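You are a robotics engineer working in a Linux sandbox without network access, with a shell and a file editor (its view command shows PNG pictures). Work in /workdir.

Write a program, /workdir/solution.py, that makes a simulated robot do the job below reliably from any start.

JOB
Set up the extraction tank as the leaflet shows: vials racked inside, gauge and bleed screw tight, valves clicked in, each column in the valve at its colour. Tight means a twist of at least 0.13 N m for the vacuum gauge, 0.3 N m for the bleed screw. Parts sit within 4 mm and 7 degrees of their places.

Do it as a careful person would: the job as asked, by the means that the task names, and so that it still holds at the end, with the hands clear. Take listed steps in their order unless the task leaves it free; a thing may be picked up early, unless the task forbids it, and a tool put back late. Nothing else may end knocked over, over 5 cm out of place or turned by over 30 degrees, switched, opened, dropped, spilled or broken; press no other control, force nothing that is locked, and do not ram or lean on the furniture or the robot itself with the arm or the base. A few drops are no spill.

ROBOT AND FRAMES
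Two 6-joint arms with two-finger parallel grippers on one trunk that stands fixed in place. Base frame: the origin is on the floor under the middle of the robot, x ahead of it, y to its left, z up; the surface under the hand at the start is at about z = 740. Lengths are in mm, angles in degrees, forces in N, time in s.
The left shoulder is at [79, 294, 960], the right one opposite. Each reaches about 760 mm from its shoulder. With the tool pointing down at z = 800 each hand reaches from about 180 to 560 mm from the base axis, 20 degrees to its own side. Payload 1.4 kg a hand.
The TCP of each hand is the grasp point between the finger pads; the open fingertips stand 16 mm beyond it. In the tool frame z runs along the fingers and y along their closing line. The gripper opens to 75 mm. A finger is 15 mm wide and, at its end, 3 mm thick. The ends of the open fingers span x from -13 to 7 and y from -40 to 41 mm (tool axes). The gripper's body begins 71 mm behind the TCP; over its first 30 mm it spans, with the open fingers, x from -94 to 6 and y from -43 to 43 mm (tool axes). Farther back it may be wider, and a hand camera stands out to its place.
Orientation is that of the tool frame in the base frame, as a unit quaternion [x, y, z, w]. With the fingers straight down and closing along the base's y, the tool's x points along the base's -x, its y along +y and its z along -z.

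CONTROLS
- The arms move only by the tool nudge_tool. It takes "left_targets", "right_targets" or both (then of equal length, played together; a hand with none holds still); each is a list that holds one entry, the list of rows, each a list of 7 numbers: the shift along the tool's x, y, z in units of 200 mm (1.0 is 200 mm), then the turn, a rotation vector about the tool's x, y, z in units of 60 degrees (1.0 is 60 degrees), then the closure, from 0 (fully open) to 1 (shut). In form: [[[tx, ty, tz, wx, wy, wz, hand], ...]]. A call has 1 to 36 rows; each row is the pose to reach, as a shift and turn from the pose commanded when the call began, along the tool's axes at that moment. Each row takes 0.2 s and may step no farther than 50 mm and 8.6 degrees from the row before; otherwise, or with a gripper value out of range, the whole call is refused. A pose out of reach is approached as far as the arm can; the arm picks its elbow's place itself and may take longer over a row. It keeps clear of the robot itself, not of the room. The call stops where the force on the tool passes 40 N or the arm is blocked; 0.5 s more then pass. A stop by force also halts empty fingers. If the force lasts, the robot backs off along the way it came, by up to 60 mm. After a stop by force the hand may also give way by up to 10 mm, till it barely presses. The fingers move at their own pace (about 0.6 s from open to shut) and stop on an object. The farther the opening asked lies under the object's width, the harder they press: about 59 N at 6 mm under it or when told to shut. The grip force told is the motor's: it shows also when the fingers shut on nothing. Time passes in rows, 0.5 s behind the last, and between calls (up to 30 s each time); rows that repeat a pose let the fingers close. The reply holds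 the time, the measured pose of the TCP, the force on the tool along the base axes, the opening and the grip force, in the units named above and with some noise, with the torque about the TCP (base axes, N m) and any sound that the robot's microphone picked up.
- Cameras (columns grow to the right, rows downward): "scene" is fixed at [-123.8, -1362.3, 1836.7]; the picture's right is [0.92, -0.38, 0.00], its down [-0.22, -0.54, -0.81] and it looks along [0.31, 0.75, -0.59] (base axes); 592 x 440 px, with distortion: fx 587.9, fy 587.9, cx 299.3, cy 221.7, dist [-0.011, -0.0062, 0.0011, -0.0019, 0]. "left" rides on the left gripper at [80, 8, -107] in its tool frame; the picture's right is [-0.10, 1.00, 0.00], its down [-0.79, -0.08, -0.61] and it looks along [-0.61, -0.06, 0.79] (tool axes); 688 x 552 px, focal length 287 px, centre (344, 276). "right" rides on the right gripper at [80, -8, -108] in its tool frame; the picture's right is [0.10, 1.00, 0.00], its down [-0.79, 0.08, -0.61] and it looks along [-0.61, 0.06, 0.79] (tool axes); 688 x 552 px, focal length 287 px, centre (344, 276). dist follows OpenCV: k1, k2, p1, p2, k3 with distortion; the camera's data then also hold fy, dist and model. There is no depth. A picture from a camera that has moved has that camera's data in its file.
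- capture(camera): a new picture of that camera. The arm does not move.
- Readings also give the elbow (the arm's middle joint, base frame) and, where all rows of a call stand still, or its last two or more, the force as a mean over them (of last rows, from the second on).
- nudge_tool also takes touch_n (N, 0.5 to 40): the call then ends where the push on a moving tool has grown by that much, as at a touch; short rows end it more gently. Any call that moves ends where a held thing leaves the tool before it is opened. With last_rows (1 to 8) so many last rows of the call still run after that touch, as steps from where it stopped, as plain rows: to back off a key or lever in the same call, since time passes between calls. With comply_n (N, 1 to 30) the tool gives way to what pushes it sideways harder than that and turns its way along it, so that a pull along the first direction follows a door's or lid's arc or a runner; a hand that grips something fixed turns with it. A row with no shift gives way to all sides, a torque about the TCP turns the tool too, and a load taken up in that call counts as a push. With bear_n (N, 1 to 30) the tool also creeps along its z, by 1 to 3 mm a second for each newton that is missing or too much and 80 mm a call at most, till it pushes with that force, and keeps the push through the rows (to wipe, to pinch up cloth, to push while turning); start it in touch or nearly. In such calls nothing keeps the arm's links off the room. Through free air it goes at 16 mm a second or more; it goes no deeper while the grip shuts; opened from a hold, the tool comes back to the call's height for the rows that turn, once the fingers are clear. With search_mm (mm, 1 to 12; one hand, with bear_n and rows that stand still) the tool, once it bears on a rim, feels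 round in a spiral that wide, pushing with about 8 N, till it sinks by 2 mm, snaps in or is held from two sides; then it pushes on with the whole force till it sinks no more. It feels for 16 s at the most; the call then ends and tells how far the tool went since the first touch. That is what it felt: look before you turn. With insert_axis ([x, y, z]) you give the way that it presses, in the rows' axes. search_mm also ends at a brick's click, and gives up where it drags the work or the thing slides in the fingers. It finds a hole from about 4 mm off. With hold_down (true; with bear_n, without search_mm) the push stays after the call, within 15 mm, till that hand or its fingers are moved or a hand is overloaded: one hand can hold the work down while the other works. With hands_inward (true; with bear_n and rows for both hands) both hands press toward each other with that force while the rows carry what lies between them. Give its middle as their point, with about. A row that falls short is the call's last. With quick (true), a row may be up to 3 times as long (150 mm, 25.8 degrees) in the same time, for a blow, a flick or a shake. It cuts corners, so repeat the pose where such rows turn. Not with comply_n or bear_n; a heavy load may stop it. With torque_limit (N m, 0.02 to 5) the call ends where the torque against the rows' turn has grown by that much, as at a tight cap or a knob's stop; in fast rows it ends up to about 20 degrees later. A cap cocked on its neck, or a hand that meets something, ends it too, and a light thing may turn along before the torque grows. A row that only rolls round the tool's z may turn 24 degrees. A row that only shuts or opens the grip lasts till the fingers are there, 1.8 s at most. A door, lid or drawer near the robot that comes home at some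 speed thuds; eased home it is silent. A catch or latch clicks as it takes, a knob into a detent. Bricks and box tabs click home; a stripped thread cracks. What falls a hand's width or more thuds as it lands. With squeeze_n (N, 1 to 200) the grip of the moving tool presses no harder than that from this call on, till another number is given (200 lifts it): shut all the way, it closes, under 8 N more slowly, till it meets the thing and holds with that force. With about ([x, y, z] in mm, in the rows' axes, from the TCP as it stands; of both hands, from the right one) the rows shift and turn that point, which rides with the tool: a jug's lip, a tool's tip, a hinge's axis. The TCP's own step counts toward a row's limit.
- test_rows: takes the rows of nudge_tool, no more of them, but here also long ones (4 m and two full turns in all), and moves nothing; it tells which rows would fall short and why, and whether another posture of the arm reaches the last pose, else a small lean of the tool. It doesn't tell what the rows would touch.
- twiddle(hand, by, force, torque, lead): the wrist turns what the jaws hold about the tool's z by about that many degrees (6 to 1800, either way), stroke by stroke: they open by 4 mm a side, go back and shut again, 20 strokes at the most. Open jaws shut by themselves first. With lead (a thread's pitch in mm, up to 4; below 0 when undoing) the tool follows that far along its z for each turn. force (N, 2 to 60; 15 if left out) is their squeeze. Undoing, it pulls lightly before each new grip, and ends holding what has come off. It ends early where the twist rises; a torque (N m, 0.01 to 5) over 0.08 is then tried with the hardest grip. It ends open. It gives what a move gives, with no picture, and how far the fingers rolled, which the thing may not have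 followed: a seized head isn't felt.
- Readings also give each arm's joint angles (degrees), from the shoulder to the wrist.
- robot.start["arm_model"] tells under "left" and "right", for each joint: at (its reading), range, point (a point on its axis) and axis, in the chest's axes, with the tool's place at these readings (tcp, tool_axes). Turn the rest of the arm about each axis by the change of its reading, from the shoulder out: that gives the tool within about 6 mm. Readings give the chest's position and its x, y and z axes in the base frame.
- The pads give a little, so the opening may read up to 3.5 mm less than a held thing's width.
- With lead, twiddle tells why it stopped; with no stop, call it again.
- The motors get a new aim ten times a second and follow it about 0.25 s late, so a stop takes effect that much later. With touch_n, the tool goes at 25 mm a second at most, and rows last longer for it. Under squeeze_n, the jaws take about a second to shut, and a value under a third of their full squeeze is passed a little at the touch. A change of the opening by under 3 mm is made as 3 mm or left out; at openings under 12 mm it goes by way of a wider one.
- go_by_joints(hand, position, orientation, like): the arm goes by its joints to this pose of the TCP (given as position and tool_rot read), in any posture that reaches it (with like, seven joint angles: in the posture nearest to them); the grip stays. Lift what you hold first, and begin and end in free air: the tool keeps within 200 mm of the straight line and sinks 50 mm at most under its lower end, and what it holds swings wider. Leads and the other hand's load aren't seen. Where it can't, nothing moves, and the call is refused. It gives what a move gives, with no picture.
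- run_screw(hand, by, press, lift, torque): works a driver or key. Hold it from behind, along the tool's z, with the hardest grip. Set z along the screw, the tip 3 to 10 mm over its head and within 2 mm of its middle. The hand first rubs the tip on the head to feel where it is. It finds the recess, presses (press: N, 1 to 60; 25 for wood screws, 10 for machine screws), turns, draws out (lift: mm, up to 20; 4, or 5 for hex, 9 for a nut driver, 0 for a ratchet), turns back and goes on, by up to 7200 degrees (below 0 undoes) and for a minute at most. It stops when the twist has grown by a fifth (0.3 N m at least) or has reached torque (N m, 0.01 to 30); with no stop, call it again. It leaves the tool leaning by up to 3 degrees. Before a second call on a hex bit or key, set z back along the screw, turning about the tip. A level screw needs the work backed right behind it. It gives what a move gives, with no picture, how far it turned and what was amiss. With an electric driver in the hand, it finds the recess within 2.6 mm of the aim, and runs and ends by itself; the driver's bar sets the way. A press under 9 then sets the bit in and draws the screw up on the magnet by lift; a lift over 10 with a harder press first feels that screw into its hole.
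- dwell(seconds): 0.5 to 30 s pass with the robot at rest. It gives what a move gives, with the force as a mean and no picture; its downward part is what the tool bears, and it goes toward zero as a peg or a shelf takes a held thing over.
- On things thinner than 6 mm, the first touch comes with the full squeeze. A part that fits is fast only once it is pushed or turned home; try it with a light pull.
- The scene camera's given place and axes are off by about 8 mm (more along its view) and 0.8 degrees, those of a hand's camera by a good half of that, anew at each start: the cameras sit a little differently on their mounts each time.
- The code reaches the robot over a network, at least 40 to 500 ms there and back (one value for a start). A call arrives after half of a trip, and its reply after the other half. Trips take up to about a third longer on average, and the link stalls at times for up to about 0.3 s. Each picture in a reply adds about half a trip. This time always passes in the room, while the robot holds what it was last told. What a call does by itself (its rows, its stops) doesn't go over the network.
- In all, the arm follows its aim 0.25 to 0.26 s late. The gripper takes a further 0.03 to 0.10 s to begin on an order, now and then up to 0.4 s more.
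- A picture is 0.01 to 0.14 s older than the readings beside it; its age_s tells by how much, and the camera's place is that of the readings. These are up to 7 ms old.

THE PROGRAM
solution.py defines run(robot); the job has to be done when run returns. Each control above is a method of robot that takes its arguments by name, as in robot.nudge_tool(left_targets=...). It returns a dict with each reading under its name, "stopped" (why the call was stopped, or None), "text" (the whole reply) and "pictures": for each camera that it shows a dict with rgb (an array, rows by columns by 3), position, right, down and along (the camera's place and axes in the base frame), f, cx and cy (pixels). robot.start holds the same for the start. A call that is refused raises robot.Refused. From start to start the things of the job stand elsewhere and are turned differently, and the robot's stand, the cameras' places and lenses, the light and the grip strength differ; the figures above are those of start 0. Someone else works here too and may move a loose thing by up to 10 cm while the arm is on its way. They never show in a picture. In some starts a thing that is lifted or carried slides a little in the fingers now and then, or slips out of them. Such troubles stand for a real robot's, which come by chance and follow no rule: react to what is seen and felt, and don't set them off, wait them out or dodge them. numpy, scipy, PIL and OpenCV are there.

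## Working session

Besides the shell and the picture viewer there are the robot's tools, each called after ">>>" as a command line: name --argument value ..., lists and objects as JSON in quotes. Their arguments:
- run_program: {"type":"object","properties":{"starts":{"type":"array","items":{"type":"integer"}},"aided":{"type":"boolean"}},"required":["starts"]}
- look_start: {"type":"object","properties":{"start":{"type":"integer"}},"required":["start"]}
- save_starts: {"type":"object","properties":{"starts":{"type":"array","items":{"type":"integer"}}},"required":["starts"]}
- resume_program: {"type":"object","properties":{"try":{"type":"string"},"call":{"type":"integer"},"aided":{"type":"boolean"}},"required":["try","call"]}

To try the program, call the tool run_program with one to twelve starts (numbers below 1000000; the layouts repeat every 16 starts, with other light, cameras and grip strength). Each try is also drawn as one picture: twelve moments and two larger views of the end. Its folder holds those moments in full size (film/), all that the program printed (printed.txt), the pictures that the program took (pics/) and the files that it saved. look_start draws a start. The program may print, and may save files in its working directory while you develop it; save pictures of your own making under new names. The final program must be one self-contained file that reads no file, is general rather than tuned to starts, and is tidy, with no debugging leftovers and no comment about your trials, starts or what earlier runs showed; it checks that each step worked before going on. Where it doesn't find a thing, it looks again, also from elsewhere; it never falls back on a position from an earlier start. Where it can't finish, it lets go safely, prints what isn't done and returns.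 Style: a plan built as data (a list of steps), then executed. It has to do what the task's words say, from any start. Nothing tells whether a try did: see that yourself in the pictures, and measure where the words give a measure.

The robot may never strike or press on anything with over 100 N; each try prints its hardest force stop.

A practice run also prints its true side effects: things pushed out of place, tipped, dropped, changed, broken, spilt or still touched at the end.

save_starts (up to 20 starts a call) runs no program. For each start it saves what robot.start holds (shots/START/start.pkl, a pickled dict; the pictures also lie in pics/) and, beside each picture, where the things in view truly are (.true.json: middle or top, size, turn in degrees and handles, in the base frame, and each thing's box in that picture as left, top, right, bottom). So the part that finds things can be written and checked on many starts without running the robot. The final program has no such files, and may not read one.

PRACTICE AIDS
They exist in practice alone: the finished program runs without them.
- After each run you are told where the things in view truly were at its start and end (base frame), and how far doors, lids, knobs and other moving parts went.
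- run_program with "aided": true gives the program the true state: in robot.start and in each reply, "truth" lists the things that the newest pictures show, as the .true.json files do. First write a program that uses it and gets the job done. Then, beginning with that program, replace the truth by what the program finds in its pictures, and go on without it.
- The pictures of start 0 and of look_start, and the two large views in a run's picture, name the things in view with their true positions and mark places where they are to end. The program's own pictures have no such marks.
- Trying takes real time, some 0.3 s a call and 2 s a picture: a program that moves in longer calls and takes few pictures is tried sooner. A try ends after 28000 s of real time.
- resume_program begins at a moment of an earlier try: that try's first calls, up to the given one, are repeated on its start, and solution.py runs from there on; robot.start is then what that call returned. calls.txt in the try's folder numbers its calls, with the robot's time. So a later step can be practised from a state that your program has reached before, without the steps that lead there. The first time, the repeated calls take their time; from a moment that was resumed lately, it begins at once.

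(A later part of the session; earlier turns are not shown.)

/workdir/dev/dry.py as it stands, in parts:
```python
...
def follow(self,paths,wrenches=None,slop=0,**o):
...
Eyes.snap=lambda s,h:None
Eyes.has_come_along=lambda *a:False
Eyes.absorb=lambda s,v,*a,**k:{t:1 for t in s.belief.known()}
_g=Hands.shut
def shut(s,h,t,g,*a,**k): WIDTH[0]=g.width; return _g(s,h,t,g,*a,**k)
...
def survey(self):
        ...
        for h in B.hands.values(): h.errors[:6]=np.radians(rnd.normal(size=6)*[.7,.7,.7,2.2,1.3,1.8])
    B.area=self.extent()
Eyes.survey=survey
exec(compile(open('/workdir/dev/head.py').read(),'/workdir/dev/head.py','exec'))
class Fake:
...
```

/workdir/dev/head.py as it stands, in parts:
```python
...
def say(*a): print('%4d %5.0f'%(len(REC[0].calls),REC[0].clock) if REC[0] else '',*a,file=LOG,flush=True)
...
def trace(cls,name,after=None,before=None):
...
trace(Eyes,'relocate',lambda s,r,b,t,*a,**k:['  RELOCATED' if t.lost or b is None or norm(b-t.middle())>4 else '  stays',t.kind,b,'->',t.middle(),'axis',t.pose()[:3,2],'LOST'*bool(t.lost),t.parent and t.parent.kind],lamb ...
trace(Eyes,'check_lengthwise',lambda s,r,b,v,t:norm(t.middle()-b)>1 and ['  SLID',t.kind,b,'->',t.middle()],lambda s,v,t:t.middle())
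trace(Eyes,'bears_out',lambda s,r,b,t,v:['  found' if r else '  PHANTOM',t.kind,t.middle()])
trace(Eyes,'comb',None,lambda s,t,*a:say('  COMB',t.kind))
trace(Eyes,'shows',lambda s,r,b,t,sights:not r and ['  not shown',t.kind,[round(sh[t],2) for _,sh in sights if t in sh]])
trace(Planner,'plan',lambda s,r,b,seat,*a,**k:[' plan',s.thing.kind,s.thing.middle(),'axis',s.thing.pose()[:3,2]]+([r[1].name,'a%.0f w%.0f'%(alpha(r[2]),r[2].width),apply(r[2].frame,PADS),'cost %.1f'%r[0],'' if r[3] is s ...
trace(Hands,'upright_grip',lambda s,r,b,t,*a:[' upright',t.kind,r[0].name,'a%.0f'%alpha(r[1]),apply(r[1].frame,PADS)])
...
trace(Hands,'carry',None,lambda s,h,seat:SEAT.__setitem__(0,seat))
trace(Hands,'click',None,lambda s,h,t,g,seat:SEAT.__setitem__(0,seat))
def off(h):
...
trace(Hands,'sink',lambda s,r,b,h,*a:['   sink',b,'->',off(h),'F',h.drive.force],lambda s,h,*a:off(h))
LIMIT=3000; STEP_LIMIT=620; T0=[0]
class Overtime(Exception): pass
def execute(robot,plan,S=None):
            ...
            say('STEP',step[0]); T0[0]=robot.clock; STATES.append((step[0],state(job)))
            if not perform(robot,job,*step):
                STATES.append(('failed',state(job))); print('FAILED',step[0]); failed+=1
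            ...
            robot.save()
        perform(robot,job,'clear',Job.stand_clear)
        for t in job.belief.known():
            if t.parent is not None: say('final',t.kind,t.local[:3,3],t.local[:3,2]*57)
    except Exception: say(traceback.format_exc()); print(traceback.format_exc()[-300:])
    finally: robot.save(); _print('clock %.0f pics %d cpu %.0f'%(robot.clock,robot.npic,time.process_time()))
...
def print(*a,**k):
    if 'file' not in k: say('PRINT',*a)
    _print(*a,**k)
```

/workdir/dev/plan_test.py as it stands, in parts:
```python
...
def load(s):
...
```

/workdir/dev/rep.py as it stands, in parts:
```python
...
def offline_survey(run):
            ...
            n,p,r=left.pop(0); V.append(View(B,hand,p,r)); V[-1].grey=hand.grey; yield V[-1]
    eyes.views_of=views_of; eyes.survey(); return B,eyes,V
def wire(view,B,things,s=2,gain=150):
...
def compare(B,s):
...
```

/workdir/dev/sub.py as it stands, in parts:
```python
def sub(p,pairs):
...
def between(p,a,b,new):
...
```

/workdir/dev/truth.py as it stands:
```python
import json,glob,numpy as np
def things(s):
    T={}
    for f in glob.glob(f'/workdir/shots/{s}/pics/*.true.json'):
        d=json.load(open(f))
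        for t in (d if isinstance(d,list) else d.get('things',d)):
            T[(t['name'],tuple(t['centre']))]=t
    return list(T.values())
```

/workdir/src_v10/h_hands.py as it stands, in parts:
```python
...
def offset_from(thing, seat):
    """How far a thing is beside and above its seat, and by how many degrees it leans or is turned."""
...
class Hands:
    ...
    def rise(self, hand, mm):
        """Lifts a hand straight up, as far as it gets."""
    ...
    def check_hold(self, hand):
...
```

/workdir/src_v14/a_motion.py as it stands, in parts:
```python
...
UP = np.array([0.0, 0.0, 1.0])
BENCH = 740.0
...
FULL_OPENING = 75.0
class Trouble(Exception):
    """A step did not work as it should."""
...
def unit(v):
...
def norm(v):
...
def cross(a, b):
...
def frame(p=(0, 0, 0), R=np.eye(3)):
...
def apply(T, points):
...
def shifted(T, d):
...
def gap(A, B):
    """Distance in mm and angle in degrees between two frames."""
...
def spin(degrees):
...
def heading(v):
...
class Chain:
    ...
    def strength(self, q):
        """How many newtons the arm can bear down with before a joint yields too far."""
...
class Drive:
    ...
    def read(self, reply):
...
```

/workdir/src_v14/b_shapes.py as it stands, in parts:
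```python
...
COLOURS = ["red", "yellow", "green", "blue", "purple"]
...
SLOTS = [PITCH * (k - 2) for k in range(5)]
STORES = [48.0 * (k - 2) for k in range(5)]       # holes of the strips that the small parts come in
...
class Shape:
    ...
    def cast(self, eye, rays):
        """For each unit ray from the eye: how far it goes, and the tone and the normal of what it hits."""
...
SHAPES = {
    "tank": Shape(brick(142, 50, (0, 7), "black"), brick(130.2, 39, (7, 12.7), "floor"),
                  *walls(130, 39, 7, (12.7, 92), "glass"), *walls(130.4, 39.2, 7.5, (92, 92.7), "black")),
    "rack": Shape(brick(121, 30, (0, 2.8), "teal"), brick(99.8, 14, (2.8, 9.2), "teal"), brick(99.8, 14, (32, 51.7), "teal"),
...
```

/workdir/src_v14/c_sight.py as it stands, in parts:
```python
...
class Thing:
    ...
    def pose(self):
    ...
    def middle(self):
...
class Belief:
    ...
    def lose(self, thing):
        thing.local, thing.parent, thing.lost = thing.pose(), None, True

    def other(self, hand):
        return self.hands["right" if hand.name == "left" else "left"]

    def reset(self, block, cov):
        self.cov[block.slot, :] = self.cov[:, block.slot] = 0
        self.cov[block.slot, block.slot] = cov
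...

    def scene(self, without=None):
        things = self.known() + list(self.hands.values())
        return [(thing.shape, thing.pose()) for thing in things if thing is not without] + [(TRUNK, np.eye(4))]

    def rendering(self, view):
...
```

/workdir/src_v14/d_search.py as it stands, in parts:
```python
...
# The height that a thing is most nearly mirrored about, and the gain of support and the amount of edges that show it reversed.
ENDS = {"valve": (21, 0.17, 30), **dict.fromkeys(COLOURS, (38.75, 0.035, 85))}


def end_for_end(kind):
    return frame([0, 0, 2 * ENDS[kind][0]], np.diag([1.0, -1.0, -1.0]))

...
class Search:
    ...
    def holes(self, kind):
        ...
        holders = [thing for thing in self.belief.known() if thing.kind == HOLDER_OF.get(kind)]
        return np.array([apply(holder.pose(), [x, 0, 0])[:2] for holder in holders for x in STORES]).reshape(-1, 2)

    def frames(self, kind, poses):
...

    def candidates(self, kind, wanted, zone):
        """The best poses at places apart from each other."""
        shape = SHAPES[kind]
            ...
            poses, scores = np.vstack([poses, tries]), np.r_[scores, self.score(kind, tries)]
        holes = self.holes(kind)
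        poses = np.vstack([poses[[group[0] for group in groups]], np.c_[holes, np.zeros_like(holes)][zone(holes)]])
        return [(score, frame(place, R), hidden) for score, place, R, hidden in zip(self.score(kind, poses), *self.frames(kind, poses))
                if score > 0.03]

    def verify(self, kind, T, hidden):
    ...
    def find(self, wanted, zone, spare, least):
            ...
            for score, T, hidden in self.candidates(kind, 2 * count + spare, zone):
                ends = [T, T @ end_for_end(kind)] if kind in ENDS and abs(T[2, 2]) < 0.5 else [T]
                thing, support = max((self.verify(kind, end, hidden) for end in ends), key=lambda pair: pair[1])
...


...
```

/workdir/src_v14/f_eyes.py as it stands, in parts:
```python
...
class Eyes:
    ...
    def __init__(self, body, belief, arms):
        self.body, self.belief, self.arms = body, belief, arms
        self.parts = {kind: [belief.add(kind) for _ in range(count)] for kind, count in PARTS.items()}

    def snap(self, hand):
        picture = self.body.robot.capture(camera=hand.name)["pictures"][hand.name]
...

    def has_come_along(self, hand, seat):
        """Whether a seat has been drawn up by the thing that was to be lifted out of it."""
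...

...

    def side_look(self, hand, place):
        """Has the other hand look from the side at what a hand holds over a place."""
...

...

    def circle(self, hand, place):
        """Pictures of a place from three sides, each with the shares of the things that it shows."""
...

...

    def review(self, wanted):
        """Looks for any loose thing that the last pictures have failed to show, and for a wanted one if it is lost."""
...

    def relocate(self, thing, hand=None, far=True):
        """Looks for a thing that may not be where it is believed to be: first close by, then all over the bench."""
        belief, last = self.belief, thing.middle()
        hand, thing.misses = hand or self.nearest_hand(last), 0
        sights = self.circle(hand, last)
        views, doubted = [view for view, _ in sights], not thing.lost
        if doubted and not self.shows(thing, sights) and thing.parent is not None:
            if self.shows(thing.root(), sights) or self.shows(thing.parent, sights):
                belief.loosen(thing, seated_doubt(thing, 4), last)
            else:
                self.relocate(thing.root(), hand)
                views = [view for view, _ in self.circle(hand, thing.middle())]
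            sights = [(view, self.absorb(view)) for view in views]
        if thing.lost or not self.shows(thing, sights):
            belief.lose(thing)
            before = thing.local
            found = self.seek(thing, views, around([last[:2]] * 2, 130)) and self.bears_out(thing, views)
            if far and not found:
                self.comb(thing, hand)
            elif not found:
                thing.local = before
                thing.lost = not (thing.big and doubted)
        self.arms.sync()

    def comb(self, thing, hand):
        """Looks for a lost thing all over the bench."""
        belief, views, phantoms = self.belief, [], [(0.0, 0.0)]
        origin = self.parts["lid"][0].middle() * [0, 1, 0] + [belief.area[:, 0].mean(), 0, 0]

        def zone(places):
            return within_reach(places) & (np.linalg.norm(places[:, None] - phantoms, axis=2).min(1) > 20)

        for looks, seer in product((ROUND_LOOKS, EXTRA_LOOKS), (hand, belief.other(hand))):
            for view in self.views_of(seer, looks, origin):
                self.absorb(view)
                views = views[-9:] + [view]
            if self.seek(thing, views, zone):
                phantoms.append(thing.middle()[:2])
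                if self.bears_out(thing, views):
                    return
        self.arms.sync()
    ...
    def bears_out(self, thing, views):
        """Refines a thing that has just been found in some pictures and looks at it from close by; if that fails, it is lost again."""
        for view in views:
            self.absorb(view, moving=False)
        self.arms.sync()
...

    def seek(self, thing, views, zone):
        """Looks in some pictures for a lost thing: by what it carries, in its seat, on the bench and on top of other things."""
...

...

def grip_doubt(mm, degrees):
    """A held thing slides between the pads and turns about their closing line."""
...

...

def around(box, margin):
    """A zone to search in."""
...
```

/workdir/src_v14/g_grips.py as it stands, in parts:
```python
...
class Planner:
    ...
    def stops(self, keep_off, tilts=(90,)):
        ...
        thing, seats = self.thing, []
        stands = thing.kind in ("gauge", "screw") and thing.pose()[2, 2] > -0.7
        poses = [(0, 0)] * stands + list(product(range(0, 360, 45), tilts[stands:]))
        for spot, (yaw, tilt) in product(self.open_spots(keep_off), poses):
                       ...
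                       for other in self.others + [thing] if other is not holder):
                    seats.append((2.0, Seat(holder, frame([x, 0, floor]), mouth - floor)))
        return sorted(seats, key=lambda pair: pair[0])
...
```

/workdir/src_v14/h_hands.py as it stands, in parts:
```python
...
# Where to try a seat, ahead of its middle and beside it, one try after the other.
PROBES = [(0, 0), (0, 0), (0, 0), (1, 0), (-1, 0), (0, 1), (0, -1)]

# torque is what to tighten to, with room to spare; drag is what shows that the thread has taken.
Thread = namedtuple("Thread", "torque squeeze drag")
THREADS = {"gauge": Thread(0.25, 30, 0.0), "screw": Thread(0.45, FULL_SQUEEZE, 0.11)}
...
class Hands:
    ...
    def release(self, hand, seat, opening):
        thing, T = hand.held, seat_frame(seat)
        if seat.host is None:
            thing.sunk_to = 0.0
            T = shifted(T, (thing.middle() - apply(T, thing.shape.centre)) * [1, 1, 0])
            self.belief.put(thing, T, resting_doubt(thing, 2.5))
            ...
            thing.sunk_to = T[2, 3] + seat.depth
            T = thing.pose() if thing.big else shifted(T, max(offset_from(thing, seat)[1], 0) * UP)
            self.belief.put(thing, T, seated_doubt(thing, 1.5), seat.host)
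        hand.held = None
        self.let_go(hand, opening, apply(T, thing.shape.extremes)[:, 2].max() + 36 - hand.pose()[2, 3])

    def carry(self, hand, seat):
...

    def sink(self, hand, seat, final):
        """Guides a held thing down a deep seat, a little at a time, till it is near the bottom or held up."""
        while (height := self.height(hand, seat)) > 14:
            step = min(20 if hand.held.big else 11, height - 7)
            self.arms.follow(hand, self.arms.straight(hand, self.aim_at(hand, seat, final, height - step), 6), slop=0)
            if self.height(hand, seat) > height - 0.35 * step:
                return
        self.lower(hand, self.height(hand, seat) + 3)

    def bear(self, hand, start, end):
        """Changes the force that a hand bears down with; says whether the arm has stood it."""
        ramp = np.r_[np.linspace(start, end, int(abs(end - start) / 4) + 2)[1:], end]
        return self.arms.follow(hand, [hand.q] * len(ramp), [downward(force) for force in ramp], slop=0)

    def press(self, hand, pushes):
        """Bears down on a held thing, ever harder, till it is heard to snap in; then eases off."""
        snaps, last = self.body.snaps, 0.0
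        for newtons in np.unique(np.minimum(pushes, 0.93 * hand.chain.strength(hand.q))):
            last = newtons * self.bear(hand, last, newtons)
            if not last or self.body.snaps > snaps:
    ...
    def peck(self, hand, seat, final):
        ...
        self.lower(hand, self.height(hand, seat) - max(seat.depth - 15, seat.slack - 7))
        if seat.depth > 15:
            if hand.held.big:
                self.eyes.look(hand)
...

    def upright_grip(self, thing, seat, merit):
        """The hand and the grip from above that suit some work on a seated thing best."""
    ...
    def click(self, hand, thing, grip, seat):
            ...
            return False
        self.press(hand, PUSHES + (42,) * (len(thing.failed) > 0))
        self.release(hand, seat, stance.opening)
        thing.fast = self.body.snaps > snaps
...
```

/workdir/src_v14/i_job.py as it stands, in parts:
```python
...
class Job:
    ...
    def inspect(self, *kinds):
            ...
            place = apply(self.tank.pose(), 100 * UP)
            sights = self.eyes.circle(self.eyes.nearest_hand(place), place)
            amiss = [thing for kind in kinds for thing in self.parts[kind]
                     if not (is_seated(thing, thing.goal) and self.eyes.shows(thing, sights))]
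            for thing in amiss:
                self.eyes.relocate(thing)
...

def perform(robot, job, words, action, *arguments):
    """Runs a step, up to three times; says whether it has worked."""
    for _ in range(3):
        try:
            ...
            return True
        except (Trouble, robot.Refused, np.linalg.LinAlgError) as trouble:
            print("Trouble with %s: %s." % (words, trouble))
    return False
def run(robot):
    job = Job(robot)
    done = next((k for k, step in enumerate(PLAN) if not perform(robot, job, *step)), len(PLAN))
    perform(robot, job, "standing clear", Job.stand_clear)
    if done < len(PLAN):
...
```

```bash
cd /workdir; cat > /tmp/p1.py <<'EOF'
from sub import *
# ---- c_sight
sub('src/c_sight.py',[
('''        thing.local, thing.parent, thing.lost = thing.pose(), None, True

''','''        thing.local, thing.parent, thing.lost = thing.pose(), None, True

    def forget(self, thing):
        thing.local, thing.parent, thing.lost = None, None, True
        self.reset(thing, 0.0)

'''),
('''    def scene(self, without=None):
        things = self.known() + list(self.hands.values())
        return [(thing.shape, thing.pose()) for thing in things if thing is not without] + [(TRUNK, np.eye(4))]
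''','''    def scene(self, *without):
        things = self.known() + list(self.hands.values())
        return [(thing.shape, thing.pose()) for thing in things if thing not in without] + [(TRUNK, np.eye(4))]
'''),
])
# ---- d_search
sub('src/d_search.py',[
('''ENDS = {"valve": (21, 0.17, 30), **dict.fromkeys(COLOURS, (38.75, 0.035, 85))}


def end_for_end(kind):
''','''ENDS = {"valve": (21, 0.17, 30), "screw": (13, 0.1, 40), **dict.fromkeys(COLOURS, (38.75, 0.035, 85))}


def is_reversible(kind, T):
    """Whether a thing with a frame might just as well be the other way round."""
    return kind == "screw" or kind in ENDS and abs(T[2, 2]) < 0.6


def end_for_end(kind):
'''),
('''        holes = self.holes(kind)
        poses = np.vstack([poses[[group[0] for group in groups]], np.c_[holes, np.zeros_like(holes)][zone(holes)]])
        return [(score, frame(place, R), hidden) for score, place, R, hidden in zip(self.score(kind, poses), *self.frames(kind, poses))
                if score > 0.03]
''','''        poses = poses[[group[0] for group in groups]]
        poses = np.vstack([poses, [pose for pose in self.hunches(kind, poses) if zone(pose[None, :2])[0]] or poses[:0]])
        return [(score, frame(place, R), hidden)
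                for k, (score, place, R, hidden) in enumerate(zip(self.score(kind, poses), *self.frames(kind, poses)))
                if score > (0.03 if k < len(groups) else -0.05)]
'''),
('''    def candidates(self, kind, wanted, zone):
''','''    def hunches(self, kind, best):
        """Poses worth a try even if they score poorly: a holder one hole along from its best ones, a small thing in a hole."""
        if kind in HOLDERS:
            return [pose + np.r_[shift * spin(pose[2])[:2, 0], 0, 0] for pose in best[:4] for shift in both(STORES[3])]
        return [np.r_[hole, 0, 0] for hole in self.holes(kind)]

    def candidates(self, kind, wanted, zone):
'''),
('''[T, T @ end_for_end(kind)] if kind in ENDS and abs(T[2, 2]) < 0.5 else [T]''','''[T, T @ end_for_end(kind)] if is_reversible(kind, T) else [T]'''),
('''        return np.array([apply(holder.pose(), [x, 0, 0])[:2] for holder in holders for x in STORES]).reshape(-1, 2)
''','''        return [apply(holder.pose(), [x, 0, 0])[:2] for holder in holders for x in STORES]
'''),
])
# ---- g_grips
sub('src/g_grips.py',[
('''        stands = thing.kind in ("gauge", "screw") and thing.pose()[2, 2] > -0.7
''','''        stands = int(thing.kind in ("gauge", "screw") and thing.pose()[2, 2] > -0.7)
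'''),
('''Seat(holder, frame([x, 0, floor]), mouth - floor)''','''Seat(holder, frame([x, 0, floor]), mouth - floor, 5)'''),
])
# ---- f_eyes
p='src/f_eyes.py'
sub(p,[
('''        self.parts = {kind: [belief.add(kind) for _ in range(count)] for kind, count in PARTS.items()}
''','''        self.parts = {kind: [belief.add(kind) for _ in range(count)] for kind, count in PARTS.items()}
        self.random = np.random.default_rng(0)
'''),
])
between(p,'    def has_come_along','    def side_look','''    def slide_of(self, views, thing, mover, axis, slides):
        """How far some pictures show a thing to have slid with a mover; it is tried at several slides along an axis."""
        belief, start, along, rated = self.belief, mover.local, np.r_[axis, 0, 0, 0], [(0.6, 0.0)]
        scatter = spread(1.5, 0.4 + 2 * axis[2]) + 5.5 ** 2 * np.outer(along, along)
        for slide in slides:
            mover.local, fits = shifted(start, slide * axis), []
            for view in views:
                belief.advance(view.readings)
                fits.append(Fit(view, thing, thing.pose(), belief.doubt(thing, view.hand.camera) + scatter, belief.scene(thing)))
            amounts, supports, moves = np.array([(fit.amount, fit.support, fit.moved @ along) for fit in fits]).T
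            if amounts.sum() > (25 if thing.big else 12) and supports.any():
                rated.append((np.average(supports, weights=amounts) - 0.07 * (slide != 0),
                              slide + np.average(moves, weights=amounts * supports)))
        mover.local = start
        return max(rated)[1]

    def has_come_along(self, hand, host):
        """Whether a host has been drawn up by the thing that was to be lifted out of it."""
        return self.slide_of([self.snap(hand)], host, host, UP, range(0, 60, 12)) > 6

    def slide(self, views, thing):
        """A long thing pushed along its length looks much the same, and so does a vial at any height in its hole.

        Gives what has moved in such a way and by how much, or None."""
        if thing.big:
            mover, axis, slides, least = thing.root(), unit(thing.pose()[:3, 0] * [1, 1, 0]), SLOTS, 8
        elif thing.kind == "vial" and thing.parent is not None:
            mover, axis, slides, least = thing, UP, range(-36, 48, 12), 4
        else:
            return None
        slide = self.slide_of(views, thing, mover, axis, slides)
        return (mover, slide * axis) if abs(slide) > least else None

    def look(self, hand, wanted=None):
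        if hand.held:
            self.belief.loosen(hand.held, grip_doubt(0.6, 1.2), hand.pose()[:3, 3])
        view = self.snap(hand)
        if wanted is not None and self.slide([view], wanted):
            return {wanted: 0.0}
        for thing in self.belief.known():
            loose = not thing.fast if thing.kind == "valve" else thing.parent is None and is_reversible(thing.kind, thing.pose())
            if loose and norm(thing.middle() - view.eye()[:3, 3]) < 230:
                self.check_ends(view, thing)
        shares = self.absorb(view)
        for thing, share in shares.items():
            thing.misses = thing.misses + 1 if share < 0.3 else 0
        return shares

''')
between(p,'    def circle','    def review','''    def circle(self, hand, thing, place=None):
        """Pictures of a thing, or of a place on it, from the three sides with the nearest and most open view."""
        place, options, views = thing.middle() if place is None else place, [], []
        self.arms.park(self.belief.other(hand))
        points, scene = apply(thing.pose(), thing.shape.extremes), [] if thing.big else self.belief.scene(thing, hand)
        points = (points + thing.middle()) / 2
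        for yaw in (0, -55, 55, -100, 100, -145, 145):
            q = self.vantage(hand, place, heading(place - hand.chain.points[0]) + yaw, 15 if yaw else 10, place[2] - BENCH + 140)
            if q is not None:
                eye = hand.forward(q)[0] @ hand.camera.local
                way, askance = norm(place - eye[:3, 3]), np.degrees(np.arccos(unit(place - eye[:3, 3]) @ eye[:3, 2]))
                hidden = np.mean(cast(scene, eye[:3, 3], unit(points - eye[:3, 3]))[0] < np.linalg.norm(points - eye[:3, 3], axis=1) - 3)
                options.append((way / 100 + 2 * hidden + max(0, askance - 25) / 8 + abs(yaw) / 200, yaw, q))
        for _, _, q in sorted(sorted(options, key=lambda option: option[0])[:3], key=lambda option: option[1]):
            self.arms.travel(hand, q, None if hand.held else FULL_OPENING)
            views.append(self.snap(hand))
        return views

    def sights(self, views, **options):
        """Takes in some pictures; gives for each the shares of the things that it shows."""
        sights = [self.absorb(view, **options) for view in views]
        self.arms.sync()
        return sights

''')
between(p,'    def relocate','    def seek','''    def relocate(self, thing, hand=None, far=True):
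        """Looks for a thing that may not be where it is believed to be: first close by, then all over the bench."""
        belief, last = self.belief, thing.middle()
        hand, thing.misses = hand or self.nearest_hand(last), 0
        views, doubted = self.circle(hand, thing), not thing.lost
        if doubted and (slide := self.slide(views, thing)):
            mover, shift = slide
            belief.put(mover, shifted(mover.pose(), shift), resting_doubt(mover, 4) if mover.big else seated_doubt(mover, 2), mover.parent)
        sights = self.sights(views)
        if doubted and not is_shown(thing, sights) and thing.parent is not None:
            if is_shown(thing.root(), sights) or is_shown(thing.parent, sights):
                belief.loosen(thing, seated_doubt(thing, 4), last)
            else:
                self.relocate(thing.root(), hand)
                views = self.circle(hand, thing)
            sights = self.sights(views)
        if thing.lost or not is_shown(thing, sights):
            belief.lose(thing)
            before = thing.local
            found = self.seek(thing, views, within(last[:2] + [[-130], [130]])) and self.bears_out(thing, views)
            if far and not found:
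                self.comb(thing, hand)
            elif not found:
                thing.local = before
                thing.lost = not (thing.big and doubted)
        self.arms.sync()

    def comb(self, thing, hand):
        """Looks for a lost thing all over the job's part of the bench."""
        belief, views, phantoms = self.belief, [], []
        origin = np.r_[self.random.uniform(-40, 40, 2) + [belief.area[:, 0].mean(), self.parts["lid"][0].middle()[1]], 0]
        for (looks, farther), seer in product(((ROUND_LOOKS, 0), (EXTRA_LOOKS, 50)), (hand, belief.other(hand))):
            for view in self.views_of(seer, looks, origin):
                self.absorb(view)
                views = views[-9:] + [view]
            for _ in range(2):
                if not self.seek(thing, views, within(belief.area + [[-130, -130 - farther], [60 + farther, 130 + farther]], phantoms)):
                    break
                phantoms.append(thing.middle()[:2])
                if self.bears_out(thing, views):
                    return
        self.arms.sync()
        raise Trouble("the %s is nowhere to be seen" % thing.name)

    def bears_out(self, thing, views):
        """Whether close pictures, which are added to some others, show a thing that was found in those; if not, it is lost again."""
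        belief = self.belief
        self.sights(views, moving=False)
        close = self.circle(self.nearest_hand(thing.middle()), thing)
        views += close
        if not is_shown(thing, self.sights(close)):
            belief.lose(thing)
            found = self.seek(thing, close, within(thing.middle()[:2] + [[-30], [30]]))
            if not is_shown(thing, self.sights(close * found, moving=False), 0.68):
                belief.lose(thing)
                return False
        belief.area = np.sort(np.vstack([belief.area, thing.middle()[:2]]), 0)[[0, -1]]
        return True

''')
between(p,'        for view in views:\n            self.absorb(view, spread(2.5, 1)','def grip_doubt','''        return self.sights(views, doubt=spread(2.5, 1), moving=False)

    def survey(self):
        """Finds all parts, and the errors of the arms."""
        belief, lid, views, phantoms = self.belief, self.parts["lid"][0], [], []
        hands = sorted(belief.hands.values(), key=lambda hand: hand.side)
        for looks in (ROUND_LOOKS, EXTRA_LOOKS):
            for hand in hands:
                if looks is ROUND_LOOKS:
                    views.append(self.register(hand))
                for view in self.views_of(hand, looks, lid.middle()):
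                    views.append(view)
                    self.absorb(view, moving=False)
            for big in (True, False):
                box = extent(thing for thing in belief.known() if thing.big) + [[-150, -200], [40, 200]]
                self.find([thing for thing in belief.things if thing.lost and thing.big == big], views,
                          within_reach if big else within(box, phantoms))
                sights = self.replay(views)
            doubtful = [thing for thing in belief.known() if not thing.big and not is_shown(thing, sights, 0.7)]
            belief.area = extent(thing for thing in belief.known() if thing not in doubtful)
            for thing in doubtful:
                if not self.bears_out(thing, views):
                    phantoms.append(thing.middle()[:2])
                    belief.forget(thing)
            if not any(thing.lost for thing in belief.things):
                return


def is_shown(thing, sights, least=0.55):
    """Whether the best two of some pictures bear out where a thing is believed to be."""
    shares = sorted(shares[thing] for shares in sights if thing in shares)
    return bool(shares) and np.mean(shares[-2:]) > least


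def extent(things):
    corners = np.vstack([apply(thing.pose(), thing.shape.extremes)[:, :2] for thing in things])
    return np.array([corners.min(0), corners.max(0)])


''')
s=open(p).read(); i=s.index('def around(box')
open(p,'w').write(s[:i]+'''def within(box, but=()):
    """A zone to search in: a box, less the surroundings of some places."""
    return lambda places: (within_reach(places) & ((places > box[0]) & (places < box[1])).all(1)
                           & (np.linalg.norm(places[:, None] - [(0, 0), *but], axis=2).min(1) > 20))
''')
# ---- i_job
sub('src/i_job.py',[
('''            sights = self.eyes.circle(self.eyes.nearest_hand(place), place)
            amiss = [thing for kind in kinds for thing in self.parts[kind]
                     if not (is_seated(thing, thing.goal) and self.eyes.shows(thing, sights))]
''','''            views = self.eyes.circle(self.eyes.nearest_hand(place), self.tank, place)
            sights = self.eyes.sights(views)
            amiss = [thing for kind in kinds for thing in self.parts[kind]
                     if not (is_seated(thing, thing.goal) and is_shown(thing, sights)) or self.eyes.slide(views, thing)]
'''),
('''def perform(robot, job, words, action, *arguments):
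    """Runs a step, up to three times; says whether it has worked."""
''','''def perform(job, words, action, *arguments):
    """Runs a step, up to three times, whatever goes wrong in it; says whether it has worked."""
'''),
('''        except (Trouble, robot.Refused, np.linalg.LinAlgError) as trouble:
''','''        except Exception as trouble:
'''),
('if not perform(robot, job, *step))','if not perform(job, *step))'),
('perform(robot, job, "standing clear"','perform(job, "standing clear"'),
])
EOF
PYTHONPATH=dev python /tmp/p1.py; grep -n "around(\|self.extent\|\.shows(\|self.holes" src/*.py; sed -n 1,60p src/b_shapes.py | grep -n "extremes" ; grep -n "extremes" src/b_shapes.py
```

```text
src/d_search.py:121:        for hole in self.holes(kind):
src/d_search.py:188:        return [np.r_[hole, 0, 0] for hole in self.holes(kind)]
57:        self.extremes = np.vstack([self.corners.reshape(-1, 3)] + ends)
58:        self.centre = (self.extremes.min(0) + self.extremes.max(0)) / 2
59:        self.half = self.extremes.max(0) - self.centre
60:        self.radius = np.linalg.norm(self.extremes - self.centre, axis=1).max()
57:        self.extremes = np.vstack([self.corners.reshape(-1, 3)] + ends)
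58:        self.centre = (self.extremes.min(0) + self.extremes.max(0)) / 2
59:        self.half = self.extremes.max(0) - self.centre
60:        self.radius = np.linalg.norm(self.extremes - self.centre, axis=1).max()
```

```bash
cd /workdir; cat > /tmp/p2.py <<'EOF'
from sub import *
sub('src/f_eyes.py',[
('''            found = self.seek(thing, close, within(thing.middle()[:2] + [[-30], [30]]))
            if not is_shown(thing, self.sights(close * found, moving=False), 0.68):
''','''            self.seek(thing, close, within(thing.middle()[:2] + [[-30], [30]]))
            if not is_shown(thing, self.sights(close, moving=False), 0.68):
'''),
])
p='src/h_hands.py'
sub(p,[
('''PROBES = [(0, 0), (0, 0), (0, 0), (1, 0), (-1, 0), (0, 1), (0, -1)]
''','''PROBES = [(0, 0), (0, 0), (0, 0), (1, 0), (-1, 0), (0, 1), (0, -1)]
NUDGES = [(0, 0, 0), (1.5, 0, 0), (-1.5, 1.5, 0), (-1.5, -1.5, 0), (1.5, -1.5, 0)]      # to free a thing that binds in a hole
STEADY = 6.5                                      # a valve that rests no higher than this over its seat stands by itself
'''),
('''            T = thing.pose() if thing.big else shifted(T, max(offset_from(thing, seat)[1], 0) * UP)
            self.belief.put(thing, T, seated_doubt(thing, 1.5), seat.host)
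        hand.held = None
        self.let_go(hand, opening, apply(T, thing.shape.extremes)[:, 2].max() + 36 - hand.pose()[2, 3])
''','''            above = max(offset_from(thing, seat)[1], 0) * (seat.depth < 15)       # in a deep hole it slides to the bottom
            self.belief.put(thing, thing.pose() if thing.big else shifted(T, above * UP), seated_doubt(thing, 1.5), seat.host)
        hand.held = None
        self.let_go(hand, opening, top + 36 - hand.pose()[2, 3])
'''),
('''        thing, T = hand.held, seat_frame(seat)
        if seat.host is None:
''','''        thing, T = hand.held, seat_frame(seat)
        top = max(apply(place, thing.shape.extremes)[:, 2].max() for place in (T, thing.pose()))
        if seat.host is None:
'''),
('''    def press(self, hand, pushes):
        """Bears down on a held thing, ever harder, till it is heard to snap in; then eases off."""
        snaps, last = self.body.snaps, 0.0
        for newtons in np.unique(np.minimum(pushes, 0.93 * hand.chain.strength(hand.q))):
''','''    def press(self, hand, pushes, strain=0.93):
        """Bears down on a held thing, ever harder, till it is heard to snap in; then eases off."""
        snaps, last = self.body.snaps, 0.0
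        for newtons in np.unique(np.minimum(pushes, strain * hand.chain.strength(hand.q))):
'''),
('''        self.press(hand, PUSHES + (42,) * (len(thing.failed) > 0))
''','''        closing, axis = hand.pose()[:3, 1], hand.source.frame[:3, 2]
        lean = cross(unit(axis - (axis @ closing) * closing), UP)
        if norm(lean) > np.radians(4.5):
            self.arms.follow(hand, self.arms.straight(hand, twisted(hand.pose(), np.r_[0, 0, 0, 0.8 * lean], thing.pose()[:3, 3]), 4), slop=0)
        self.press(hand, PUSHES + (42,) * (len(thing.failed) > 0))
'''),
])
between(p,'    def sink(','    def bear(','''    def sink(self, hand, seat, final):
        """Guides a held thing down a deep seat, a little at a time, till it is near the bottom or held up.

        A long thing is kept to its place by sight; a round one finds its own way, since it binds if it is pushed sideways."""
        big, nudge = hand.held.big, (0, 0, 0)
        nudges = iter(() if big else NUDGES)
        while (height := self.height(hand, seat)) > 14:
            step = min(20 if big else 11, height - 7)
            goal = self.aim_at(hand, seat, final, height - step) if big else shifted(hand.pose(), nudge - step * UP)
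            self.arms.follow(hand, self.arms.straight(hand, goal, 6), slop=0)
            nudge = next(nudges, None) if self.height(hand, seat) > height - 0.35 * step else (0, 0, 0)
            if nudge is None:
                return
        self.lower(hand, self.height(hand, seat) + 3)

''')
between(p,'        if seat.depth > 15:\n            if hand.held.big:','    def upright_grip','''        if seat.depth > 15 and hand.held.big:
            self.eyes.look(hand)
        for _ in range(3):
            beside, above, _ = offset_from(hand.held, seat)
            if seat.depth > 15 and above < seat.depth - 8 and beside < 4 + 3 * hand.held.big:
                self.sink(hand, seat, final)
            above = self.height(hand, seat)
            if above > seat.slack - 3:
                self.press(hand, [5])
            if not 8 < self.height(hand, seat) < above - 4:
                break
        if seat.lock == "snap" and self.height(hand, seat) < seat.slack + 1:
            self.press(hand, PUSHES[:1])
            if self.height(hand, seat) > STEADY - 0.4:
                self.press(hand, [16], 1.35)

    def has_entered(self, hand, seat, snaps, attempt):
        """Whether a held thing is far enough in its seat, by feel and by sight; it is made fast there if the grip allows."""
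        thing, height = hand.held, self.height(hand, seat)
        enough = STEADY + 0.2 * max(attempt, 1) if seat.lock == "snap" else max(seat.slack - 1.5, seat.depth - 10)
        if self.body.snaps == snaps and (height < seat.slack + 2 if seat.depth < 15 else seat.slack < height < enough):
            self.eyes.look(hand)
        beside, above, lean = offset_from(thing, seat)
        entered = is_in(thing, seat) and seat.lock != "snap" or not thing.big and beside < 7 and -5 < above < enough and lean < 15
        if seat.lock == "thread":
            entered = thing.fast = self.catches(hand, seat) if THREADS[thing.kind].drag else entered
        elif seat.lock == "snap":
            if entered and self.body.snaps == snaps and tilt_of(hand.pose()) < 32:
                self.press(hand, PUSHES[1:])
            thing.fast = self.body.snaps > snaps
        return entered or thing.fast

    def withdraw(self, hand, host, lift):
        """Lifts a held thing out of a host, if it has one; says whether it is out. A host that comes along is set down again."""
        self.arms.rise(hand, lift)
        self.arms.check_hold(hand)
        if host is None or hand.held.big or not self.eyes.has_come_along(hand, host):
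            return True
        self.lower(hand, lift + 2)
        return False

    def insert(self, hand, seat):
        """Puts what a hand holds into a seat and keeps hold of it; gives the opening to let go with."""
        thing, snaps = hand.held, self.body.snaps
        final, opening = self.carry(hand, seat)
        if seat.host is None:
            self.arms.follow(hand, self.arms.straight(hand, self.aim_at(hand, seat, final, 6), 6))
            self.lower(hand, self.height(hand, seat) + 3)
            return opening
        for attempt, (ahead, beside) in enumerate(PROBES):
            if attempt in (2, 5) or attempt == 0 and seat.depth < 15 and not thing.big:
                self.eyes.side_look(hand, apply(seat_frame(seat), seat.depth * UP))
            side = hand.pose()[:3, 1] @ seat.host.pose()[:3, :3] * [1, 1, 0]
            probe = (2.5 if thing.big else 1.3) * (ahead * cross(side, UP) + beside * side)
            self.peck(hand, seat._replace(frame=shifted(seat.frame, probe)), final)
            if self.has_entered(hand, seat, snaps, attempt):
                return opening
            if not self.withdraw(hand, seat.host, seat.depth + HOVER - self.height(hand, seat)):
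                return opening
            if not self.confirm(hand, seat.host) or gap(hand.pose(), self.aim_at(hand, seat, final, 0))[1] > 15:
                final, opening = self.carry(hand, seat)
        raise Trouble("the %s doesn't go into the %s" % (thing.name, seat.host.name))

    def transfer(self, hand, thing, grip, seat):
        """Picks a thing up and puts it in a seat; says whether it is there."""
        lift, host = lift_of(thing), thing.parent if thing.goal and thing.parent is thing.goal.host else None
        stance = self.grasp(hand, thing, grip)
        if stance is None:
            return False
        thing.sunk_to = 0.0
        if self.withdraw(hand, host, lift + 8):
            self.eyes.look(hand)
            self.release(hand, seat, self.insert(hand, seat))
        else:
            self.release(hand, thing.goal, stance.opening)
        self.confirm(hand, thing)
        return is_seated(thing, seat)

''')
sub('dev/head.py',[
('''trace(Eyes,'check_lengthwise',lambda s,r,b,v,t:norm(t.middle()-b)>1 and ['  SLID',t.kind,b,'->',t.middle()],lambda s,v,t:t.middle())
''','''trace(Eyes,'slide',lambda s,r,b,v,t:r and ['  SLID',t.kind,len(v),r[1]])
'''),
('''trace(Eyes,'shows',lambda s,r,b,t,sights:not r and ['  not shown',t.kind,[round(sh[t],2) for _,sh in sights if t in sh]])
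''','''_shown=is_shown
def is_shown(t,sights,*a):
    r=_shown(t,sights,*a)
    if not r: say('  not shown',t.kind,t.middle(),[round(sh[t],2) for sh in sights if t in sh])
    return r
'''),
("class Overtime(Exception)","class Overtime(BaseException)"),
("if not perform(robot,job,*step)","if not perform(job,*step)"),
("perform(robot,job,'clear'","perform(job,'clear'"),
("    except Exception: say(traceback","    except (Exception,Overtime): say(traceback"),
("    if 'file' not in k: say('PRINT',*a)\n","    if 'file' not in k: say('PRINT',*a)\n    if 'file' not in k and sys.exc_info()[0] not in(None,Trouble,Overtime): say('BUG',traceback.format_exc())\n"),
("trace(Hands,'click',None,","trace(Hands,'grasp',lambda s,r,b,h,t,g:r and t.kind=='valve' and t.goal and abs(h.source.frame[2,2])>.9 and ['  axis before',h.source.frame[:3,2]*57])\ntrace(Hands,'click',None,"),
("LIMIT=3000; STEP_LIMIT=620","LIMIT=3400; STEP_LIMIT=750"),
])
sub('dev/dry.py',[
("Eyes.has_come_along=lambda *a:False\n","Eyes.has_come_along=lambda *a:False\nEyes.slide=lambda *a:None\n"),
("    B.area=self.extent()","    if os.environ.get('FLIP'):\n        t=self.parts['screw'][0]; t.local=t.local@end_for_end('screw')\n    B.area=extent(B.known())"),
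])
sub('dev/rep.py',[
("    eyes.views_of=views_of; eyes.survey(); return B,eyes,V","""    eyes.doubts=[]; _r=eyes.replay
    def replay(views): eyes.last=_r(views); return eyes.last
    eyes.replay=replay; eyes.bears_out=lambda t,v:eyes.doubts.append(t) or True
    eyes.views_of=views_of; eyes.survey(); return B,eyes,V"""),
])
EOF
PYTHONPATH=dev python /tmp/p2.py; cat dev/lib.py | head -20; cat > dev/t_survey.py <<'EOF'
from rep import *
for run in sys.argv[1:]:
    t0=time.time(); B,eyes,V=offline_survey(run); print(run,len(V),compare(B,int(run.split('start')[1])),'%.0fs'%(time.time()-t0),flush=True)
    o=[]
    for t in B.known():
        s=sorted(sh[t] for sh in eyes.last if t in sh); m=np.mean(s[-2:]) if s else 0
        if m<.8: o.append('%s(%d,%d)%.2f/%d'%(t.kind[:3],*t.middle()[:2],m,len(s)))
    print('     ',*o,flush=True)
EOF
cd dev; export OPENBLAS_NUM_THREADS=1; (python t_survey.py 014_start{34,41,23,27,28,29} > /tmp/s1.txt 2>&1 &  python t_survey.py 014_start{42,47,32,33,36,37} > /tmp/s2.txt 2>&1; wait); cat /tmp/s1.txt /tmp/s2.txt
```

```text
"""loads src/*.py into one namespace; offline stubs"""
import glob,pickle,sys,types,numpy as np,cv2,os
np.set_printoptions(precision=2,suppress=True,linewidth=190)
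sys.path.insert(0,'/workdir/dev')
for _f in sorted(glob.glob('/workdir/src/*.py')): exec(compile(open(_f).read(),_f,'exec'))
from sheet import sheet
class FakeRobot:
    def __init__(s,start): s.start=start
def offline(start):
    body=Body(FakeRobot(start)); return body,Belief(body,start['pictures'])
def draw(view,fits,s=2,gain=150,crop=None):
    im=cv2.resize(np.clip(view.image*gain,0,255).astype(np.uint8)[...,::-1],None,fx=s,fy=s,interpolation=cv2.INTER_CUBIC)
    im=np.ascontiguousarray(im)
    for f in fits:
        if not hasattr(f,'errors'): continue
        px=view.project(np.eye(4),apply(f.relative,f.points))[0]
        for p,e,u in zip(px,f.errors,f.sure):
            c=(0,255,0) if abs(e)<.6 and u>.5 else (0,255,255) if abs(e)<1.2 and u>.5 else (0,0,255)
            cv2.circle(im,tuple(np.round(((p+.5)*s-.5)*16).astype(int)),int(8*s**.5),c,-1,cv2.LINE_AA,4)
    if crop is not None:
014_start34 12 val(390,133,745) val(475,164,745) val(268,171,760) val(295,200,746) val(148,-183,748) yel:4.1 blu:4.4 35s
      val(137,-184)0.00/0 yel(219,302)0.78/2
014_start41 19 val(359,118,745) val(451,132,745) val(444,283,745) val(493,197,745) val:LOST red:5.5 yel:5.3 gre:4.5 blu:4.3 54s
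     
014_start23 12 via:4.2 val(372,40,746) val(513,120,760) val(638,189,746) val(485,155,745) 40s
      tan(628,-57)0.76/12 yel(339,255)0.80/2
014_start27 12 val(465,70,760) val(657,105,747) val(394,100,746) val(507,36,745) 28s
      gau(450,-432)0.77/3
014_start28 12 val(543,71,745) val(464,18,746) val(385,40,746) val(416,70,760) 35s
     
014_start29 13 val(361,20,760) val(507,48,745) val(265,20,760) val(313,20,760) 40s
     
014_start42 12 val(383,23,745) val(508,165,745) val(630,150,748) val(383,73,745) 32s
     
014_start47 12 val(471,89,745) val(463,120,760) val(512,120,760) val(632,103,745) 35s
      yel(358,256)0.77/2
014_start32 19 val(461,70,760) val(509,71,760) val(365,70,760) val(329,22,745) 61s
     
014_start33 12 val(595,-14,761) val(367,-76,746) val(526,-60,745) val(485,-45,746) 39s
     
014_start36 12 val(461,-29,760) val(408,86,745) val(364,-29,760) val(395,-62,744) 42s
      yel(234,105)0.76/3
014_start37 12 val(370,-29,746) val(519,-21,745) val(440,-16,746) val(691,33,747) 31s
      gau(472,-566)0.77/2
```

```bash
cd /workdir/dev; export OPENBLAS_NUM_THREADS=1; python - <<'EOF'
from rep import *
for S in (2,9):
    W=pickle.load(open(f'/workdir/dev/world{S}.pkl','rb'))
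    print(S,[(k,apply(T,SHAPES[k].centre).round(0).tolist()) for k,T,s,l in W['things'] if k in('valve','strip','lid','tank') and not l])
    print([(t['name'],t['centre']) for t in truth_things(S) if 'valve' in t['name'] or 'stand' in t['name']])
EOF
(python t_valves.py 014_start34 400,100 > /tmp/s1.txt 2>&1 &  python t_valves.py 014_start41 400,100 > /tmp/s2.txt 2>&1; wait); cat /tmp/s1.txt /tmp/s2.txt
```

```text
2 [('lid', [331.0, -29.0, 759.0]), ('tank', [475.0, -16.0, 787.0]), ('strip', [300.0, 243.0, 748.0]), ('strip', [301.0, 171.0, 748.0]), ('valve', [375.0, 134.0, 746.0]), ('valve', [460.0, 167.0, 745.0]), ('valve', [253.0, 171.0, 761.0]), ('valve', [280.0, 200.0, 746.0]), ('valve', [196.0, 197.0, 747.0])]
[('flow valve', [212.0, 197.0, 747.0])]
9 [('lid', [436.0, -41.0, 759.0]), ('tank', [594.0, -31.0, 787.0]), ('strip', [408.0, 171.0, 747.0]), ('strip', [408.0, 243.0, 747.0]), ('valve', [351.0, 118.0, 746.0]), ('valve', [443.0, 132.0, 746.0]), ('valve', [269.0, 166.0, 746.0]), ('valve', [485.0, 198.0, 745.0]), ('valve', [435.0, 283.0, 746.0])]
[('flow valve', [277.0, 165.0, 747.0])]
-- search, views 12
   [375. 135. 748.] up 0.0 score 0.54 support 0.89
   [458. 167. 747.] up -0.0 score 0.46 support 0.92
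   [198. 199. 749.] up 0.2 score 0.41 support 0.40
   [205. 190. 747.] up 0.3 score 0.36 support 0.24
   [279. 201. 749.] up -0.1 score 0.36 support 0.63
   [430. -36. 751.] up -0.3 score 0.33 support 0.40
   [375. 135. 748.] up 0.0 score 0.32 support 0.74
   [459. 167. 746.] up 0.0 score 0.31 support 0.92
   [431. -95. 756.] up -1.0 score 0.31 support 0.37
   [ 377. -384.  756.] up -1.0 score 0.30 support 0.35
   [436. -59. 749.] up -0.2 score 0.29 support 0.43
   [ 430. -118.  756.] up -1.0 score 0.28 support 0.31
   [253. 172. 762.] up 1.0 score 0.11 support 0.85
-- search, views 12
   [197. 199. 747.] up 0.3 score 0.44 support 0.45
   [198. 198. 750.] up -0.3 score 0.39 support 0.53
   [430. -73. 753.] up -0.4 score 0.34 support 0.40
   [422.  50. 749.] up -0.3 score 0.34 support 0.33
   [431. -94. 756.] up -1.0 score 0.31 support 0.29
   [426.  26. 756.] up -1.0 score 0.30 support 0.28
   [426.  -8. 756.] up -1.0 score 0.29 support 0.31
   [ 430. -118.  756.] up -1.0 score 0.29 support 0.30
   [426.  70. 751.] up -0.3 score 0.29 support 0.39
   [ 241. -234.  748.] up 0.0 score 0.28 support 0.13
   [437.  10. 751.] up -0.1 score 0.27 support 0.50
   [ 247. -222.  747.] up 0.0 score 0.26 support 0.22
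   [427.  93. 752.] up -0.3 score 0.23 support 0.42
   [ 137. -185.  749.] up -0.4 score 0.18 support 0.56
[array([376., 134., 746.]), array([460., 167., 745.]), array([253., 172., 761.]), array([280., 201., 747.]), array([ 137., -185.,  749.])]
-- search, views 12
   [351. 119. 747.] up -0.0 score 0.55 support 0.92
   [480. 197. 747.] up 0.1 score 0.42 support 0.52
   [442. 133. 747.] up -0.1 score 0.40 support 0.88
   [434. 284. 748.] up -0.1 score 0.35 support 0.77
   [442. 133. 747.] up 0.1 score 0.34 support 0.88
   [ 420. -347.  756.] up -1.0 score 0.31 support 0.28
   [547.   8. 756.] up -1.0 score 0.30 support 0.33
   [448. 282. 747.] up -0.0 score 0.26 support 0.47
   [468. 194. 747.] up -0.0 score 0.26 support 0.44
   [547.  26. 756.] up -1.0 score 0.25 support 0.34
   [352. 119. 747.] up -0.0 score 0.23 support 0.92
   [544. -62. 756.] up -1.0 score 0.22 support 0.39
-- search, views 12
   [481. 199. 748.] up 0.1 score 0.42 support 0.57
   [473. 195. 750.] up -0.4 score 0.33 support 0.43
   [547.   8. 756.] up -1.0 score 0.31 support 0.35
   [278. 166. 747.] up -0.2 score 0.29 support 0.35
   [ 458. -165.  748.] up -0.2 score 0.29 support 0.22
   [549.  47. 756.] up -1.0 score 0.28 support 0.39
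   [554. -86. 751.] up -0.2 score 0.28 support 0.49
   [135. -24. 749.] up -0.3 score 0.27 support 0.26
   [465. 192. 756.] up 1.0 score 0.25 support 0.36
   [547.  29. 756.] up -1.0 score 0.25 support 0.35
   [546. -33. 756.] up -1.0 score 0.22 support 0.36
   [544. -58. 756.] up -1.0 score 0.21 support 0.39
   [ 698. -275.  756.] up 1.0 score 0.18 support 0.37
-- search, views 19
   [482. 195. 747.] up 0.2 score 0.38 support 0.34
   [273. 167. 747.] up 0.0 score 0.35 support 0.25
   [467. 186. 747.] up 0.1 score 0.32 support 0.40
   [281. 167. 747.] up 0.2 score 0.30 support 0.29
-- search, views 19
   [484. 194. 747.] up 0.2 score 0.44 support 0.36
   [465. 186. 747.] up 0.2 score 0.37 support 0.34
   [274. 169. 747.] up 0.0 score 0.34 support 0.29
   [ 131. -140.  756.] up 1.0 score 0.31 support 0.00
   [ 112. -139.  748.] up 0.1 score 0.31 support 0.05
   [ 116. -158.  748.] up -0.1 score 0.31 support 0.08
   [273. 169. 751.] up 0.3 score 0.27 support 0.36
   [ 132. -164.  756.] up 1.0 score 0.26 support 0.00
   [433. 284. 747.] up 0.1 score 0.21 support 0.91
   [ 319. -219.  756.] up 1.0 score 0.20 support 0.35
   [ 416. -219.  756.] up 1.0 score 0.17 support 0.50
   [557.  76. 750.] up -0.2 score 0.17 support 0.39
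   [ 699. -276.  756.] up 1.0 score 0.15 support 0.38
   [ 463. -222.  756.] up 1.0 score 0.12 support 0.39
[array([351., 119., 747.]), array([442., 133., 746.]), array([435., 284., 746.]), array([484., 199., 746.])]
```

```bash
cd /workdir/dev; export OPENBLAS_NUM_THREADS=1; (python t_valves.py 014_start34 197,198 > /tmp/s1.txt 2>&1 &  python t_valves.py 014_start41 270,166 484,198 > /tmp/s2.txt 2>&1; wait); cd ..; python - <<'EOF'
import cv2,numpy as np
a=cv2.imread('v/34.png');b=cv2.imread('v/41.png'); cv2.imwrite('v/a.png',np.vstack([a,b]))
EOF
```

```text
(no output)
```

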